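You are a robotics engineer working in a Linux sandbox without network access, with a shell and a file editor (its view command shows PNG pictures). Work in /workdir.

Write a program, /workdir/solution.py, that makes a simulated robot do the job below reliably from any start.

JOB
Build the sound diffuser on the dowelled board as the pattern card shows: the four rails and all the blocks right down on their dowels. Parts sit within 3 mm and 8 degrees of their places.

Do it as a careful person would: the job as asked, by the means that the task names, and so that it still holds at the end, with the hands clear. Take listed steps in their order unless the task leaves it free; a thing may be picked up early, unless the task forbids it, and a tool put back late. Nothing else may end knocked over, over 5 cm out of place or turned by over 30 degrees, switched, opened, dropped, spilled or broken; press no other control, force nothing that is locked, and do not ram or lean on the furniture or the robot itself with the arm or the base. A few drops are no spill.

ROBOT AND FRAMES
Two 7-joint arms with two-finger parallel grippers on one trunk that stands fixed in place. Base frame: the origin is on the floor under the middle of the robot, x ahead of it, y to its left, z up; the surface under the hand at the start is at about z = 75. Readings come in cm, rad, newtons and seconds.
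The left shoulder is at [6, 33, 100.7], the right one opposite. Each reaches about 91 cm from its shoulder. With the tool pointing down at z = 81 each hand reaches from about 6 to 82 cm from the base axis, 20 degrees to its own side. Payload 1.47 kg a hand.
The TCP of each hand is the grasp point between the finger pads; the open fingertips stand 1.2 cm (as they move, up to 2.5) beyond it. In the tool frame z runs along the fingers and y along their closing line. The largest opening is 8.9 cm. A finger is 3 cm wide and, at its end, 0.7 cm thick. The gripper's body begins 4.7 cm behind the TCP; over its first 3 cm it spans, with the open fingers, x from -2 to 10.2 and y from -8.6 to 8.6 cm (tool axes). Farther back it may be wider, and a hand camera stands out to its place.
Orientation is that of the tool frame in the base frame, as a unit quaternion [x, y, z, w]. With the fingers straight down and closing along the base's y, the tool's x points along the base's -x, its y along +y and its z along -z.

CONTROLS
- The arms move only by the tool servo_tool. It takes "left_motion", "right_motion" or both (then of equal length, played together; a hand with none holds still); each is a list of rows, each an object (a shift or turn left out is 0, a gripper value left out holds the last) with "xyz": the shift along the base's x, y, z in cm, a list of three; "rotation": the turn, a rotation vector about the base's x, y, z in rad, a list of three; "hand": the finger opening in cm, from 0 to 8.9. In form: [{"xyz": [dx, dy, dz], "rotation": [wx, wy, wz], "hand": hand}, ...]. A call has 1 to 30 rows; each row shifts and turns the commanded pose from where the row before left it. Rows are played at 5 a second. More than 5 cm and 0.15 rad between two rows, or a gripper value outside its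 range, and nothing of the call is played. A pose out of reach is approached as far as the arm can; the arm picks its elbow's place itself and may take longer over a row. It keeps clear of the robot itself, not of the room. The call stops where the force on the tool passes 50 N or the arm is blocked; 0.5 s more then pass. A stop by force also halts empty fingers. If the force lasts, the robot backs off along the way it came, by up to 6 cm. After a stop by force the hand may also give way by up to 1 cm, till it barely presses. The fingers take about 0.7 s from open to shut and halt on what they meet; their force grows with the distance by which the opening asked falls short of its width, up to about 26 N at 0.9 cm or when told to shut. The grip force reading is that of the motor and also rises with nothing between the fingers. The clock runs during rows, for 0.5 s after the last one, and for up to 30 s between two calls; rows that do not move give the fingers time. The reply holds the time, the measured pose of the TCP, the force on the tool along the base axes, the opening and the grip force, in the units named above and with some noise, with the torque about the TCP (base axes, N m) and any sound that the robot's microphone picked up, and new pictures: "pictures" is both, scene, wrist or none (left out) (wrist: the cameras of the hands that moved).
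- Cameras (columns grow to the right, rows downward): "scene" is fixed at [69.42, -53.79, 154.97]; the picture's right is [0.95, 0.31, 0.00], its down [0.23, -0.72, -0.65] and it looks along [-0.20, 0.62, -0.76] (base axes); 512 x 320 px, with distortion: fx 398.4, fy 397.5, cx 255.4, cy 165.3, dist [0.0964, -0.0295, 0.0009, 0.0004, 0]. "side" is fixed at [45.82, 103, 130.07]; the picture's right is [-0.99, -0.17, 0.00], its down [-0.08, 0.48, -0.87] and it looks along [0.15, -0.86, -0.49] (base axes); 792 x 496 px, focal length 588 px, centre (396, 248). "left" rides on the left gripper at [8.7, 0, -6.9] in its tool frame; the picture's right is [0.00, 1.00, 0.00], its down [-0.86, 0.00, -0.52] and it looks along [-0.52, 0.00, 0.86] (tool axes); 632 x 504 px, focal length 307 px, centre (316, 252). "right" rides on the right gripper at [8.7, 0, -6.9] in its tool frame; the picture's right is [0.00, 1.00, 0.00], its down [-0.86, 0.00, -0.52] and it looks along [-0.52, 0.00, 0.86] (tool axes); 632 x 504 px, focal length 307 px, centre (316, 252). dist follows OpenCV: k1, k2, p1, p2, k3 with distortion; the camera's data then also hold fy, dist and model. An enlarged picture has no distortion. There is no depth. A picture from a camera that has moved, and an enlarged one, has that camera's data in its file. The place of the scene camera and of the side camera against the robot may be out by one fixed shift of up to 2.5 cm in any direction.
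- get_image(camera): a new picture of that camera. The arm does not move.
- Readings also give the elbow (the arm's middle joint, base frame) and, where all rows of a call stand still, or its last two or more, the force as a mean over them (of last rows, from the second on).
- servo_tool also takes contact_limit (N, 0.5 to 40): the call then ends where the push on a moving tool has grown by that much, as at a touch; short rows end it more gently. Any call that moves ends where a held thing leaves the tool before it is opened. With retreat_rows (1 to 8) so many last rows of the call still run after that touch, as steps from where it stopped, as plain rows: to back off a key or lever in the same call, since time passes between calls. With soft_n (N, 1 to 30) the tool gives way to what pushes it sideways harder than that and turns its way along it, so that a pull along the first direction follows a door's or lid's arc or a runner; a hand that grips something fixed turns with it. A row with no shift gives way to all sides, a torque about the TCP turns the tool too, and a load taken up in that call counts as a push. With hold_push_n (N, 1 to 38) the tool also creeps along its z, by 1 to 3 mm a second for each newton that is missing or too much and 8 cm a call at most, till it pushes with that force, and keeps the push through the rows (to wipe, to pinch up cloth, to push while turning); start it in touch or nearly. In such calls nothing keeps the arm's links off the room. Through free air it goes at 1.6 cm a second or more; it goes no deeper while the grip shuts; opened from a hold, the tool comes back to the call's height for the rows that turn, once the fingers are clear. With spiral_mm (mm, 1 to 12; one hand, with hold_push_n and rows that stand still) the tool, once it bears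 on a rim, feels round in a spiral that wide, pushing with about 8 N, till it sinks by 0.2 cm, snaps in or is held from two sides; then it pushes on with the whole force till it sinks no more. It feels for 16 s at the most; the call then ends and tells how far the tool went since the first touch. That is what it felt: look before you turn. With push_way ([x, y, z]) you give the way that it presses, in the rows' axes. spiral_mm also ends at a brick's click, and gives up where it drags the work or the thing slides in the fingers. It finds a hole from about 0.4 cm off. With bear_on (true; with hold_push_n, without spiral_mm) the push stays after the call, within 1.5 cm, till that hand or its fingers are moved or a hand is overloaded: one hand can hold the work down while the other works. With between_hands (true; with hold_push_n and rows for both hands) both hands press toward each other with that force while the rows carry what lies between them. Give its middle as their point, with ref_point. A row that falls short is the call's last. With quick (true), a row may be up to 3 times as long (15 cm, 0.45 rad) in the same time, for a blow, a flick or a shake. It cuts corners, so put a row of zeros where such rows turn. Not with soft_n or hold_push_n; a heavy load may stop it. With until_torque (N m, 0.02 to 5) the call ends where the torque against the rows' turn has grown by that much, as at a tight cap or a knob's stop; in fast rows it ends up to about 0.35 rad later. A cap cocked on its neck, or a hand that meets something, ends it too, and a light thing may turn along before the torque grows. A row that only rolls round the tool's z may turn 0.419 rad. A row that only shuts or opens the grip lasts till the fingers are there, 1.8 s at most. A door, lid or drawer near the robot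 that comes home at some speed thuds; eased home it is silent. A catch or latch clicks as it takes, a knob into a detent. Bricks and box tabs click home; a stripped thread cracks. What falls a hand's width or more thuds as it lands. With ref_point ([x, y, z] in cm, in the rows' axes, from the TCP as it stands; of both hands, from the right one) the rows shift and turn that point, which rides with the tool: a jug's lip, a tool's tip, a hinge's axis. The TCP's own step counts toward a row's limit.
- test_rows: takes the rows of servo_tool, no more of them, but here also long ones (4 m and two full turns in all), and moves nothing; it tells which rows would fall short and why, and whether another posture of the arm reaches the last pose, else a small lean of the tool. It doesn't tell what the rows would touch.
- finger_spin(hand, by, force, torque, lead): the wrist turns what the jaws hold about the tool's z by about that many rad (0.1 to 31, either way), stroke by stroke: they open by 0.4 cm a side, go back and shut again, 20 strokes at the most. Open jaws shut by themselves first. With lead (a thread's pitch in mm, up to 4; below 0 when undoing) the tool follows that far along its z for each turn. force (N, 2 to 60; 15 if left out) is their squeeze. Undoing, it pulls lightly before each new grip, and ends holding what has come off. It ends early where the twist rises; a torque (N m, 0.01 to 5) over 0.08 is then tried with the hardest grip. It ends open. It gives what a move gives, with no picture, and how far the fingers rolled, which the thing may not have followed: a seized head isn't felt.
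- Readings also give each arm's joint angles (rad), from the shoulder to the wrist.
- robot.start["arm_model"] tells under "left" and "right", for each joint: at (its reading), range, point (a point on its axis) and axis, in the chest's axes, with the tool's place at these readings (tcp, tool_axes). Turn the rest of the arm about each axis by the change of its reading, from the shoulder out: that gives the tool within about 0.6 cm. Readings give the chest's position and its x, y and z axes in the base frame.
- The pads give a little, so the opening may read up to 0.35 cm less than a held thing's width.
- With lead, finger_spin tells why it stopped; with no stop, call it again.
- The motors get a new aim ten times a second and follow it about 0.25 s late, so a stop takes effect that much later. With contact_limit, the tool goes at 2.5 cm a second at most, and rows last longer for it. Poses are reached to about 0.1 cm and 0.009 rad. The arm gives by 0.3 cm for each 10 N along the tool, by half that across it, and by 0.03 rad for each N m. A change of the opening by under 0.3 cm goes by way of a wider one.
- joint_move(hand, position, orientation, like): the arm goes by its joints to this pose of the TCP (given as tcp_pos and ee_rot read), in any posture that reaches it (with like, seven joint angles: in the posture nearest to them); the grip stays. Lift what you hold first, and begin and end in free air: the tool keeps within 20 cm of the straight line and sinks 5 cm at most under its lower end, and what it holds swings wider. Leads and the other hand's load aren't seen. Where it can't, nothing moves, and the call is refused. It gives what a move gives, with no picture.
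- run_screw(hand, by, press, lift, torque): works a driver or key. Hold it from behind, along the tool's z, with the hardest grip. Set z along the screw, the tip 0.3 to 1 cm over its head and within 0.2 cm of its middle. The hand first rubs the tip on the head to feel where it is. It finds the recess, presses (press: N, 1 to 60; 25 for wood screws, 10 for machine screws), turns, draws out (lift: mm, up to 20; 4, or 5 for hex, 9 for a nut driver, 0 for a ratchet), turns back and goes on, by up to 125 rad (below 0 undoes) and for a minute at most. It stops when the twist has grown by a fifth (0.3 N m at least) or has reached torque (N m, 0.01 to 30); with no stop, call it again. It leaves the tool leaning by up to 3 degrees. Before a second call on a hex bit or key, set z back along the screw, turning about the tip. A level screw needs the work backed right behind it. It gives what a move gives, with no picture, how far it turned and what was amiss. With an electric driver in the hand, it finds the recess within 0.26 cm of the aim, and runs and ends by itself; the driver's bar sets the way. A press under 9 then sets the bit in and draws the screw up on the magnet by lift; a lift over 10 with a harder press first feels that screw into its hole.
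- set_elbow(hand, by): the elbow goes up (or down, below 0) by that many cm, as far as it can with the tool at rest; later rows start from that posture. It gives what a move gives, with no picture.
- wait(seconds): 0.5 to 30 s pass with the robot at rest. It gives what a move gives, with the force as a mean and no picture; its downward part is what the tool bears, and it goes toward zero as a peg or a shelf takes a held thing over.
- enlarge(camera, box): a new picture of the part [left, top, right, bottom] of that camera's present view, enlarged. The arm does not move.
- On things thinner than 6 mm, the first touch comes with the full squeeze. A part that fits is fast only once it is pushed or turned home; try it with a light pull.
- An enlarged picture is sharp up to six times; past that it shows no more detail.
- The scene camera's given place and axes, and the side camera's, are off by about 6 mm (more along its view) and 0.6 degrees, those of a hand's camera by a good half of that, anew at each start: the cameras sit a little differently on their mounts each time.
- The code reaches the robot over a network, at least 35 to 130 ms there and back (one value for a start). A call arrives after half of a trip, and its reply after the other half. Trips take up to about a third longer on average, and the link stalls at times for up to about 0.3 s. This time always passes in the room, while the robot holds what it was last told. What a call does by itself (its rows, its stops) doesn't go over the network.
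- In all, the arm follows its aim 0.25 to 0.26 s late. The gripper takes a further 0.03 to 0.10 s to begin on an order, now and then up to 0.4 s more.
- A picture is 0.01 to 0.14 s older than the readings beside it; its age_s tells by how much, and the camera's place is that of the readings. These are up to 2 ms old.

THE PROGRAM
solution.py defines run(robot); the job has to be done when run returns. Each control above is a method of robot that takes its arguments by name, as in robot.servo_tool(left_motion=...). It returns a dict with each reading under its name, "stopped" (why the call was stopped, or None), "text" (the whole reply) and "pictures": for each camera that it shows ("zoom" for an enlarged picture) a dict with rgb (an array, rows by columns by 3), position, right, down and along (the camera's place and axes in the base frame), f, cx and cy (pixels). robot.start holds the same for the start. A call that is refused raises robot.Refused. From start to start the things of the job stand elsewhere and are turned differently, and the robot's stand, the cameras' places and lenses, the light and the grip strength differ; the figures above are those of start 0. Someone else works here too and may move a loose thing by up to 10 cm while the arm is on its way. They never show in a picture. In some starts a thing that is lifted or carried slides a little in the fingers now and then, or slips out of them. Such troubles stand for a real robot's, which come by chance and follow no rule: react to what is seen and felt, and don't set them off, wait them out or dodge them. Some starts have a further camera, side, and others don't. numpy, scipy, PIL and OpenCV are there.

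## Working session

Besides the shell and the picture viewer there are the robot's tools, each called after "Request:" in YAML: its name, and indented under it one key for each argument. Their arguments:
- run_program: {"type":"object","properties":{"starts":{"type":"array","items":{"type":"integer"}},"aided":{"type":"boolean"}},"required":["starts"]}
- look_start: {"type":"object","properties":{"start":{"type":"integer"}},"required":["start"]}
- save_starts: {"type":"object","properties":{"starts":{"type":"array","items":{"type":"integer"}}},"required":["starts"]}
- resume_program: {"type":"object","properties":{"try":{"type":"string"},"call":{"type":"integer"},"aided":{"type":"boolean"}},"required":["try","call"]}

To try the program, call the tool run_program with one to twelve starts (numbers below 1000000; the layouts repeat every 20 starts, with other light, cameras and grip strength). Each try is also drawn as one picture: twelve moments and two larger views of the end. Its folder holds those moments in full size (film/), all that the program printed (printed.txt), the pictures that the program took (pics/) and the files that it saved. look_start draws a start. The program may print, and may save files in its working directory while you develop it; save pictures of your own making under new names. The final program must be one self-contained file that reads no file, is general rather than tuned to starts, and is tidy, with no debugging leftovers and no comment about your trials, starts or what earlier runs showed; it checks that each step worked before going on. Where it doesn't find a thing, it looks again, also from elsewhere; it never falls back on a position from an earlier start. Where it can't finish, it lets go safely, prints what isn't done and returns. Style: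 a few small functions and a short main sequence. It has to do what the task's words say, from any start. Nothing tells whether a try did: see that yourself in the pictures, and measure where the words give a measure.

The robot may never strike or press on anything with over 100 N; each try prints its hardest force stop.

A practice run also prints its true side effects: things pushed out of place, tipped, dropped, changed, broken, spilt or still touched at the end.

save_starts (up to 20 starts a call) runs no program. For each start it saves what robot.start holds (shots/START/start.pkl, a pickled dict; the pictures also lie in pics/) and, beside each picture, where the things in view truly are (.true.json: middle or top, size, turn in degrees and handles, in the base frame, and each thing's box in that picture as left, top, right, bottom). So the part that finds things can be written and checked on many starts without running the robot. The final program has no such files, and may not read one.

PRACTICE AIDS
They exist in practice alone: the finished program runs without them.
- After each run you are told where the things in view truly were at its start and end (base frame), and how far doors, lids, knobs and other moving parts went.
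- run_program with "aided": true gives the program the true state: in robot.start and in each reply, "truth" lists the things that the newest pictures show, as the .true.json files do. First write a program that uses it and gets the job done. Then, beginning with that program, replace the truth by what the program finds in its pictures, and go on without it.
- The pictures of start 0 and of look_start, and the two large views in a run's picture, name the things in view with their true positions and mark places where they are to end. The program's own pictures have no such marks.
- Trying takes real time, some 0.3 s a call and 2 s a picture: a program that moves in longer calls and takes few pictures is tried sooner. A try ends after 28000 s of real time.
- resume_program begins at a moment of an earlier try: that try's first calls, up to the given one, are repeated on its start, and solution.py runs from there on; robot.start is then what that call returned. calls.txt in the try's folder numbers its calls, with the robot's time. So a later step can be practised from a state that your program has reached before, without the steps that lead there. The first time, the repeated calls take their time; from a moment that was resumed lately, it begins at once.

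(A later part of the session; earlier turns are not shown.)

Request:
run_program:
  starts: [0,2,3,5,10,13,15,19]
  aided: true

```text
start 0: the program ran to its end; ended at 49 s after 27 calls; force stops 0; side effects: none; picture: runs/005_start0/film.png
truly, at the start (base frame, cm): dowelled board middle [55.8, 18.0, 76.7], turned -96.0 degrees; edge rail middle [55.0, 36.6, 76.3], turned -3.0 degrees; edge rail middle [56.8, 32.8, 76.3], turned 0.0 degrees; edge rail middle [55.7, 4.0, 76.3], turned -1.0 degrees; edge rail middle [60.1, -2.0, 76.3], turned -7.0 degrees; short diffuser block middle [50.7, 56.8, 77.5], turned -81.0 degrees; short diffuser block middle [41.0, 41.9, 77.5], turned -90.0 degrees; short diffuser block middle [40.3, -0.3, 77.5], turned -112.0 degrees; short diffuser block middle [45.9, -17.2, 77.5], turned -83.0 degrees; middle diffuser block middle [58.9, 56.3, 78.8], turned -64.0 degrees; middle diffuser block middle [52.0, 44.2, 78.8], turned -93.0 degrees; middle diffuser block middle [49.8, -8.0, 78.8], turned -81.0 degrees; middle diffuser block middle [53.7, -19.8, 78.8], turned -124.0 degrees; long diffuser block middle [64.7, 42.2, 80.0], turned -85.0 degrees; long diffuser block middle [58.1, 44.5, 80.0], turned -81.0 degrees; long diffuser block middle [57.9, -9.1, 80.0], turned -89.0 degrees
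truly, at the end (base frame, cm): dowelled board middle [55.8, 18.0, 76.7], turned -96.0 degrees; edge rail middle [55.0, 36.6, 76.3], turned -3.0 degrees; edge rail middle [56.8, 32.8, 76.3], turned 0.0 degrees; edge rail middle [55.7, 4.0, 76.3], turned -1.0 degrees; edge rail middle [60.1, -2.0, 76.3], turned -7.0 degrees; short diffuser block middle [50.7, 56.8, 77.5], turned -81.0 degrees; short diffuser block middle [41.0, 41.9, 77.5], turned -90.0 degrees; short diffuser block middle [40.3, -0.3, 77.5], turned -112.0 degrees; short diffuser block middle [45.9, -17.2, 77.5], turned -83.0 degrees; middle diffuser block middle [58.9, 56.3, 78.8], turned -64.0 degrees; middle diffuser block middle [52.0, 44.2, 78.8], turned -93.0 degrees; middle diffuser block middle [49.8, -8.0, 78.8], turned -81.0 degrees; middle diffuser block middle [53.7, -19.8, 78.8], turned -124.0 degrees; long diffuser block middle [64.7, 42.2, 80.0], turned -85.0 degrees; long diffuser block middle [58.1, 44.5, 80.0], turned -81.0 degrees; long diffuser block middle [57.9, -9.1, 80.0], turned -89.0 degrees

start 2: the program ran to its end; ended at 42 s after 27 calls; force stops 0; side effects: none; picture: runs/005_start2/film.png
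truly, at the start (base frame, cm): dowelled board middle [53.6, 8.5, 76.7], turned -86.0 degrees; edge rail middle [56.1, 27.7, 76.3], turned 1.0 degrees; edge rail middle [54.8, 23.6, 76.3], turned -2.0 degrees; edge rail middle [58.9, -6.9, 76.3], turned 0.0 degrees; edge rail middle [61.6, -10.9, 76.3], turned -1.0 degrees; short diffuser block middle [40.0, 43.3, 77.5], turned -109.0 degrees; short diffuser block middle [41.4, 31.9, 77.5], turned -67.0 degrees; short diffuser block middle [45.7, -17.2, 77.5], turned -110.0 degrees; short diffuser block middle [56.9, -36.3, 77.5], turned 134.0 degrees; middle diffuser block middle [50.5, 41.2, 78.8], turned -77.0 degrees; middle diffuser block middle [49.6, 33.1, 78.8], turned -92.0 degrees; middle diffuser block middle [40.9, -9.6, 78.8], turned -93.0 degrees; middle diffuser block middle [53.2, -24.3, 78.8], turned -50.0 degrees; long diffuser block middle [58.0, 46.0, 80.0], turned -103.0 degrees; long diffuser block middle [58.0, 33.7, 80.0], turned -93.0 degrees; long diffuser block middle [58.3, -17.0, 80.0], turned -104.0 degrees
truly, at the end (base frame, cm): dowelled board middle [53.6, 8.5, 76.7], turned -86.0 degrees; edge rail middle [56.1, 27.7, 76.3], turned 1.0 degrees; edge rail middle [54.8, 23.6, 76.3], turned -2.0 degrees; edge rail middle [58.9, -6.9, 76.3], turned 0.0 degrees; edge rail middle [61.6, -10.9, 76.3], turned -1.0 degrees; short diffuser block middle [40.0, 43.3, 77.5], turned -109.0 degrees; short diffuser block middle [41.4, 31.9, 77.5], turned -67.0 degrees; short diffuser block middle [45.7, -17.2, 77.5], turned -110.0 degrees; short diffuser block middle [56.9, -36.3, 77.5], turned 134.0 degrees; middle diffuser block middle [50.5, 41.2, 78.8], turned -77.0 degrees; middle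 diffuser block middle [49.6, 33.1, 78.8], turned -92.0 degrees; middle diffuser block middle [40.9, -9.6, 78.8], turned -93.0 degrees; middle diffuser block middle [53.2, -24.3, 78.8], turned -50.0 degrees; long diffuser block middle [58.0, 46.0, 80.0], turned -103.0 degrees; long diffuser block middle [58.0, 33.7, 80.0], turned -93.0 degrees; long diffuser block middle [58.3, -17.0, 80.0], turned -104.0 degrees

start 3: the program ran to its end; ended at 47 s after 27 calls; force stops 0; side effects: none; picture: runs/005_start3/film.png
truly, at the start (base frame, cm): dowelled board middle [54.9, 24.7, 76.7], turned -88.0 degrees; edge rail middle [56.9, 42.4, 76.3], turned 5.0 degrees; edge rail middle [56.8, 37.8, 76.3], turned 0.0 degrees; edge rail middle [62.9, 9.2, 76.3], turned 3.0 degrees; edge rail middle [59.4, 3.9, 76.3], turned 3.0 degrees; short diffuser block middle [41.2, 55.8, 77.5], turned -71.0 degrees; short diffuser block middle [41.8, 45.3, 77.5], turned -64.0 degrees; short diffuser block middle [42.5, 0.0, 77.5], turned -65.0 degrees; short diffuser block middle [43.5, -13.4, 77.5], turned -78.0 degrees; middle diffuser block middle [50.2, 58.2, 78.8], turned -59.0 degrees; middle diffuser block middle [39.7, 36.9, 78.8], turned -87.0 degrees; middle diffuser block middle [53.8, -3.2, 78.8], turned -95.0 degrees; middle diffuser block middle [51.5, -12.5, 78.8], turned -62.0 degrees; long diffuser block middle [58.4, 56.0, 80.0], turned -82.0 degrees; long diffuser block middle [64.5, 49.5, 80.0], turned -79.0 degrees; long diffuser block middle [60.6, -3.9, 80.0], turned -92.0 degrees
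truly, at the end (base frame, cm): dowelled board middle [54.9, 24.7, 76.7], turned -88.0 degrees; edge rail middle [56.9, 42.4, 76.3], turned 5.0 degrees; edge rail middle [56.8, 37.8, 76.3], turned 0.0 degrees; edge rail middle [62.9, 9.2, 76.3], turned 3.0 degrees; edge rail middle [59.4, 3.9, 76.3], turned 3.0 degrees; short diffuser block middle [41.2, 55.8, 77.5], turned -71.0 degrees; short diffuser block middle [41.8, 45.3, 77.5], turned -64.0 degrees; short diffuser block middle [42.5, 0.0, 77.5], turned -65.0 degrees; short diffuser block middle [43.5, -13.4, 77.5], turned -78.0 degrees; middle diffuser block middle [50.2, 58.2, 78.8], turned -59.0 degrees; middle diffuser block middle [39.7, 36.9, 78.8], turned -87.0 degrees; middle diffuser block middle [53.8, -3.2, 78.8], turned -95.0 degrees; middle diffuser block middle [51.5, -12.5, 78.8], turned -62.0 degrees; long diffuser block middle [58.4, 56.0, 80.0], turned -82.0 degrees; long diffuser block middle [64.5, 49.5, 80.0], turned -79.0 degrees; long diffuser block middle [60.6, -3.9, 80.0], turned -92.0 degrees

start 5: the program ran to its end; ended at 47 s after 27 calls; force stops 0; side effects: none; picture: runs/005_start5/film.png
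truly, at the start (base frame, cm): dowelled board middle [55.0, 23.9, 76.7], turned -84.0 degrees; edge rail middle [57.7, 42.7, 76.3], turned 0.0 degrees; edge rail middle [54.4, 38.5, 76.3], turned -5.0 degrees; edge rail middle [58.6, 7.3, 76.3], turned 0.0 degrees; edge rail middle [58.2, 3.1, 76.3], turned 0.0 degrees; short diffuser block middle [44.5, 56.9, 77.5], turned -67.0 degrees; short diffuser block middle [40.5, 41.7, 77.5], turned -84.0 degrees; short diffuser block middle [43.7, -7.2, 77.5], turned -84.0 degrees; short diffuser block middle [44.9, -21.4, 77.5], turned -49.0 degrees; middle diffuser block middle [51.3, 61.7, 78.8], turned -96.0 degrees; middle diffuser block middle [51.6, 48.5, 78.8], turned -98.0 degrees; middle diffuser block middle [52.9, -3.0, 78.8], turned -87.0 degrees; middle diffuser block middle [51.4, -10.6, 78.8], turned -84.0 degrees; long diffuser block middle [58.1, 57.2, 80.0], turned 16.0 degrees; long diffuser block middle [62.8, 48.9, 80.0], turned -118.0 degrees; long diffuser block middle [59.2, -2.0, 80.0], turned -92.0 degrees
truly, at the end (base frame, cm): dowelled board middle [55.0, 23.9, 76.7], turned -84.0 degrees; edge rail middle [57.7, 42.7, 76.3], turned 0.0 degrees; edge rail middle [54.4, 38.5, 76.3], turned -5.0 degrees; edge rail middle [58.6, 7.3, 76.3], turned 0.0 degrees; edge rail middle [58.2, 3.1, 76.3], turned 0.0 degrees; short diffuser block middle [44.5, 56.9, 77.5], turned -67.0 degrees; short diffuser block middle [40.5, 41.7, 77.5], turned -84.0 degrees; short diffuser block middle [43.7, -7.2, 77.5], turned -84.0 degrees; short diffuser block middle [44.9, -21.4, 77.5], turned -49.0 degrees; middle diffuser block middle [51.3, 61.7, 78.8], turned -96.0 degrees; middle diffuser block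 middle [51.6, 48.5, 78.8], turned -98.0 degrees; middle diffuser block middle [52.9, -3.0, 78.8], turned -87.0 degrees; middle diffuser block middle [51.4, -10.6, 78.8], turned -84.0 degrees; long diffuser block middle [58.1, 57.2, 80.0], turned 16.0 degrees; long diffuser block middle [62.8, 48.9, 80.0], turned -118.0 degrees; long diffuser block middle [59.2, -2.0, 80.0], turned -92.0 degrees

start 10: the program ran to its end; ended at 47 s after 27 calls; force stops 0; side effects: none; picture: runs/005_start10/film.png
truly, at the start (base frame, cm): dowelled board middle [48.7, 29.4, 76.7], turned -1.0 degrees; edge rail middle [49.1, 47.4, 76.3], turned 0.0 degrees; edge rail middle [52.0, 42.6, 76.3], turned 2.0 degrees; edge rail middle [55.6, 13.1, 76.3], turned 1.0 degrees; edge rail middle [53.9, 8.4, 76.3], turned -4.0 degrees; short diffuser block middle [35.8, 63.0, 77.5], turned -110.0 degrees; short diffuser block middle [35.1, 50.1, 77.5], turned 62.0 degrees; short diffuser block middle [42.3, -1.0, 77.5], turned -83.0 degrees; short diffuser block middle [51.6, 0.3, 77.5], turned -37.0 degrees; middle diffuser block middle [46.7, 62.8, 78.8], turned -90.0 degrees; middle diffuser block middle [49.0, 53.3, 78.8], turned -78.0 degrees; middle diffuser block middle [34.4, 8.6, 78.8], turned -85.0 degrees; middle diffuser block middle [34.8, -5.0, 78.8], turned -71.0 degrees; long diffuser block middle [59.8, 63.5, 80.0], turned -73.0 degrees; long diffuser block middle [58.9, 55.9, 80.0], turned -112.0 degrees; long diffuser block middle [59.8, 3.1, 80.0], turned -88.0 degrees
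truly, at the end (base frame, cm): dowelled board middle [48.7, 29.4, 76.7], turned -1.0 degrees; edge rail middle [49.1, 47.4, 76.3], turned 0.0 degrees; edge rail middle [52.0, 42.6, 76.3], turned 2.0 degrees; edge rail middle [55.6, 13.1, 76.3], turned 1.0 degrees; edge rail middle [53.9, 8.4, 76.3], turned -4.0 degrees; short diffuser block middle [35.8, 63.0, 77.5], turned -110.0 degrees; short diffuser block middle [35.1, 50.1, 77.5], turned 62.0 degrees; short diffuser block middle [42.3, -1.0, 77.5], turned -83.0 degrees; short diffuser block middle [51.6, 0.3, 77.5], turned -37.0 degrees; middle diffuser block middle [46.7, 62.8, 78.8], turned -90.0 degrees; middle diffuser block middle [49.0, 53.3, 78.8], turned -78.0 degrees; middle diffuser block middle [34.4, 8.6, 78.8], turned -85.0 degrees; middle diffuser block middle [34.8, -5.0, 78.8], turned -71.0 degrees; long diffuser block middle [59.8, 63.5, 80.0], turned -73.0 degrees; long diffuser block middle [58.9, 55.9, 80.0], turned -112.0 degrees; long diffuser block middle [59.8, 3.1, 80.0], turned -88.0 degrees

start 13: the program ran to its end; ended at 49 s after 27 calls; force stops 0; side effects: none; picture: runs/005_start13/film.png
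truly, at the start (base frame, cm): dowelled board middle [52.1, 9.3, 76.7], turned -89.0 degrees; edge rail middle [51.9, 26.7, 76.3], turned 0.0 degrees; edge rail middle [51.6, 23.2, 76.3], turned 1.0 degrees; edge rail middle [45.4, -6.2, 76.3], turned 9.0 degrees; edge rail middle [51.8, -11.5, 76.3], turned 2.0 degrees; short diffuser block middle [39.7, 45.3, 77.5], turned -84.0 degrees; short diffuser block middle [37.4, 26.3, 77.5], turned -71.0 degrees; short diffuser block middle [35.0, -18.5, 77.5], turned -123.0 degrees; short diffuser block middle [36.5, -28.0, 77.5], turned -109.0 degrees; middle diffuser block middle [50.7, 41.1, 78.8], turned -89.0 degrees; middle diffuser block middle [46.3, 34.5, 78.8], turned -90.0 degrees; middle diffuser block middle [45.4, -17.4, 78.8], turned -88.0 degrees; middle diffuser block middle [45.6, -29.2, 78.8], turned -52.0 degrees; long diffuser block middle [57.2, 40.4, 80.0], turned -71.0 degrees; long diffuser block middle [54.4, 32.7, 80.0], turned -99.0 degrees; long diffuser block middle [54.6, -18.0, 80.0], turned 70.0 degrees
truly, at the end (base frame, cm): dowelled board middle [52.1, 9.3, 76.7], turned -89.0 degrees; edge rail middle [51.9, 26.7, 76.3], turned 0.0 degrees; edge rail middle [51.6, 23.2, 76.3], turned 1.0 degrees; edge rail middle [45.4, -6.2, 76.3], turned 9.0 degrees; edge rail middle [51.8, -11.5, 76.3], turned 2.0 degrees; short diffuser block middle [39.7, 45.3, 77.5], turned -84.0 degrees; short diffuser block middle [37.4, 26.3, 77.5], turned -71.0 degrees; short diffuser block middle [35.0, -18.5, 77.5], turned -123.0 degrees; short diffuser block middle [36.5, -28.0, 77.5], turned -109.0 degrees; middle diffuser block middle [50.7, 41.1, 78.8], turned -89.0 degrees; middle diffuser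 block middle [46.3, 34.5, 78.8], turned -90.0 degrees; middle diffuser block middle [45.4, -17.4, 78.8], turned -88.0 degrees; middle diffuser block middle [45.6, -29.2, 78.8], turned -52.0 degrees; long diffuser block middle [57.2, 40.4, 80.0], turned -71.0 degrees; long diffuser block middle [54.4, 32.7, 80.0], turned -99.0 degrees; long diffuser block middle [54.6, -18.0, 80.0], turned 70.0 degrees

start 15: the program ran to its end; ended at 49 s after 27 calls; force stops 0; side effects: none; picture: runs/005_start15/film.png
truly, at the start (base frame, cm): dowelled board middle [53.6, 22.3, 76.7], turned -7.0 degrees; edge rail middle [58.0, 40.8, 76.3], turned 2.0 degrees; edge rail middle [53.3, 36.5, 76.3], turned -178.0 degrees; edge rail middle [56.0, 8.2, 76.3], turned 1.0 degrees; edge rail middle [56.3, 3.3, 76.3], turned -2.0 degrees; short diffuser block middle [46.6, 55.2, 77.5], turned -97.0 degrees; short diffuser block middle [39.7, 40.1, 77.5], turned -88.0 degrees; short diffuser block middle [48.1, -2.9, 77.5], turned -75.0 degrees; short diffuser block middle [43.0, -17.2, 77.5], turned 85.0 degrees; middle diffuser block middle [56.3, 57.8, 78.8], turned -100.0 degrees; middle diffuser block middle [54.0, 48.4, 78.8], turned -65.0 degrees; middle diffuser block middle [40.4, 6.8, 78.8], turned -93.0 degrees; middle diffuser block middle [52.8, -15.5, 78.8], turned -99.0 degrees; long diffuser block middle [64.4, 56.2, 80.0], turned -115.0 degrees; long diffuser block middle [60.6, 47.6, 80.0], turned -83.0 degrees; long diffuser block middle [64.6, -3.4, 80.0], turned -109.0 degrees
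truly, at the end (base frame, cm): dowelled board middle [53.6, 22.3, 76.7], turned -7.0 degrees; edge rail middle [58.0, 40.8, 76.3], turned 2.0 degrees; edge rail middle [53.3, 36.5, 76.3], turned -178.0 degrees; edge rail middle [56.0, 8.2, 76.3], turned 1.0 degrees; edge rail middle [56.3, 3.3, 76.3], turned -2.0 degrees; short diffuser block middle [46.6, 55.2, 77.5], turned -97.0 degrees; short diffuser block middle [39.7, 40.1, 77.5], turned -88.0 degrees; short diffuser block middle [48.1, -2.9, 77.5], turned -75.0 degrees; short diffuser block middle [43.0, -17.2, 77.5], turned 85.0 degrees; middle diffuser block middle [56.3, 57.8, 78.8], turned -100.0 degrees; middle diffuser block middle [54.0, 48.4, 78.8], turned -65.0 degrees; middle diffuser block middle [40.4, 6.8, 78.8], turned -93.0 degrees; middle diffuser block middle [52.8, -15.5, 78.8], turned -99.0 degrees; long diffuser block middle [64.4, 56.2, 80.0], turned -115.0 degrees; long diffuser block middle [60.6, 47.6, 80.0], turned -83.0 degrees; long diffuser block middle [64.6, -3.4, 80.0], turned -109.0 degrees

start 19: the program ran to its end; ended at 47 s after 27 calls; force stops 0; side effects: none; picture: runs/005_start19/film.png
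truly, at the start (base frame, cm): dowelled board middle [44.3, 13.2, 76.7], turned -96.0 degrees; edge rail middle [45.9, 32.3, 76.3], turned -3.0 degrees; edge rail middle [47.7, 28.2, 76.3], turned 0.0 degrees; edge rail middle [42.9, -2.8, 76.3], turned -1.0 degrees; edge rail middle [46.8, -6.5, 76.3], turned 2.0 degrees; short diffuser block middle [43.8, 57.1, 77.5], turned 81.0 degrees; short diffuser block middle [32.3, 29.8, 77.5], turned -97.0 degrees; short diffuser block middle [41.6, -18.1, 77.5], turned -114.0 degrees; short diffuser block middle [33.1, -15.0, 77.5], turned 148.0 degrees; middle diffuser block middle [37.8, 45.2, 78.8], turned -86.0 degrees; middle diffuser block middle [39.7, 37.5, 78.8], turned -93.0 degrees; middle diffuser block middle [42.2, -11.6, 78.8], turned -82.0 degrees; middle diffuser block middle [53.0, -25.4, 78.8], turned -69.0 degrees; long diffuser block middle [48.3, 50.2, 80.0], turned -111.0 degrees; long diffuser block middle [48.5, 43.2, 80.0], turned -90.0 degrees; long diffuser block middle [49.1, -12.4, 80.0], turned -99.0 degrees
truly, at the end (base frame, cm): dowelled board middle [44.3, 13.2, 76.7], turned -96.0 degrees; edge rail middle [45.9, 32.3, 76.3], turned -3.0 degrees; edge rail middle [47.7, 28.2, 76.3], turned 0.0 degrees; edge rail middle [42.9, -2.8, 76.3], turned -1.0 degrees; edge rail middle [46.8, -6.5, 76.3], turned 2.0 degrees; short diffuser block middle [43.8, 57.1, 77.5], turned 81.0 degrees; short diffuser block middle [32.3, 29.8, 77.5], turned -97.0 degrees; short diffuser block middle [41.6, -18.1, 77.5], turned -114.0 degrees; short diffuser block middle [33.1, -15.0, 77.5], turned 148.0 degrees; middle diffuser block middle [37.8, 45.2, 78.8], turned -86.0 degrees; middle diffuser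 block middle [39.7, 37.5, 78.8], turned -93.0 degrees; middle diffuser block middle [42.2, -11.6, 78.8], turned -82.0 degrees; middle diffuser block middle [53.0, -25.4, 78.8], turned -69.0 degrees; long diffuser block middle [48.3, 50.2, 80.0], turned -111.0 degrees; long diffuser block middle [48.5, 43.2, 80.0], turned -90.0 degrees; long diffuser block middle [49.1, -12.4, 80.0], turned -99.0 degrees
```

```bash
cd /workdir; cut -c1-130 runs/005_start10/lines.txt; echo; grep -hv None runs/005_*/lines.txt | cut -c1-200; python3 - <<'E'
import pickle
from PIL import Image
L=pickle.load(open('runs/005_start19/log.pkl','rb'))
M=Image.new('RGB',(474*4,378*3))
for k,l in enumerate(L): M.paste(Image.fromarray(l[3]['rgb']).resize((474,378)),(474*(k%4),378*(k//4)))
M.save('pics/a.png')
E
```

```text
right [ 28. -50. 108.] -90 0 err [0.01 0.13 0.07] [ 0.003 -0.003 -0.   ] None [-0.164, -0.737, -0.321, 2.299, -0.209, 1.552, -1.97
left [ 39.9  23.4 106. ] 0 0 err [-0.02 -0.07  0.13] [ 0.    -0.002  0.   ] None [1.445, -0.74, -0.817, 2.154, -0.515, 1.55, -2.34
left [ 49.7  29.4 106. ] 10 0 err [-0.09 -0.1   0.18] [ 0.004  0.    -0.   ] None [1.581, -0.559, -1.169, 1.894, -0.513, 1.499, -2
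left [ 48.7  29.4 102. ] 90 0 err [-0.03  0.01  0.1 ] [0.006 0.003 0.   ] None [1.241, -0.347, -1.014, 2.053, -0.309, 1.293, -1.22
left [44.7 29.4 98. ] 180 20 err [-0.04  0.18 -0.13] [-0.    -0.003  0.   ] None [0.6, -0.592, -0.464, 2.601, -0.447, 0.773, 0.435
left [ 48.7  29.4 102. ] 270 0 err [-0.05  0.01 -0.1 ] [-0.001 -0.004  0.   ] None [0.387, -0.178, -0.283, 2.075, -0.051, 1.234, 1
left [ 42.7  71.4 108. ] 270 0 err [ 0.11  0.14 -0.29] [-0.001 -0.004  0.   ] None [-0.101, 0.271, -0.845, 1.484, 0.206, 1.477, 0.
left [ 54.7  53.4 108. ] 270 0 err [ 0.11  0.16 -0.1 ] [-0.001 -0.004  0.   ] None [0.258, 0.236, -0.771, 1.499, 0.168, 1.47, 1.05
left [ 54.7  61.4 108. ] 90 0 err [-0.1  -0.07  0.11] [ 0.001  0.004 -0.003] None [-0.234, 0.335, -0.38, 1.307, 0.119, 1.524, -2.1
left [ 42.7  47.4 108. ] 90 0 err [ 0.04 -0.01  0.22] [ 0.001  0.004 -0.003] None [-0.017, -0.298, -0.297, 2.002, -0.091, 1.429, -
left [ 28.  50. 108.] 90 0 err [0.01 0.2  0.26] [ 0.001  0.004 -0.003] None [-0.126, -0.737, -0.347, 2.286, -0.234, 1.564, -1.958]
right [ 42.7 -12.6 108. ] -270 0 err [-0.07  0.21  0.02] [-0.003 -0.     0.003] None [-0.969, -0.641, 1.084, 1.892, 0.555, 1.585, 
right [ 54.6   5.3 108. ] -270 0 err [ 0.02 -0.16  0.17] [-0.003 -0.    -0.006] None [-1.988, -0.834, 1.944, 0.833, 0.792, 1.827, 
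right [ 54.7  -2.6 108. ] -90 0 err [0.2  0.15 0.19] [-0.     0.003 -0.   ] None [-2.002, -0.501, 2.272, 1.203, 0.375, 1.6, -1.225
right [ 42.7  11.4 108. ] -90 0 err [0.33 0.01 0.05] [-0.001  0.004 -0.003] None [-1.74, -0.478, 2.365, 1.203, 0.33, 1.587, -0.881
```

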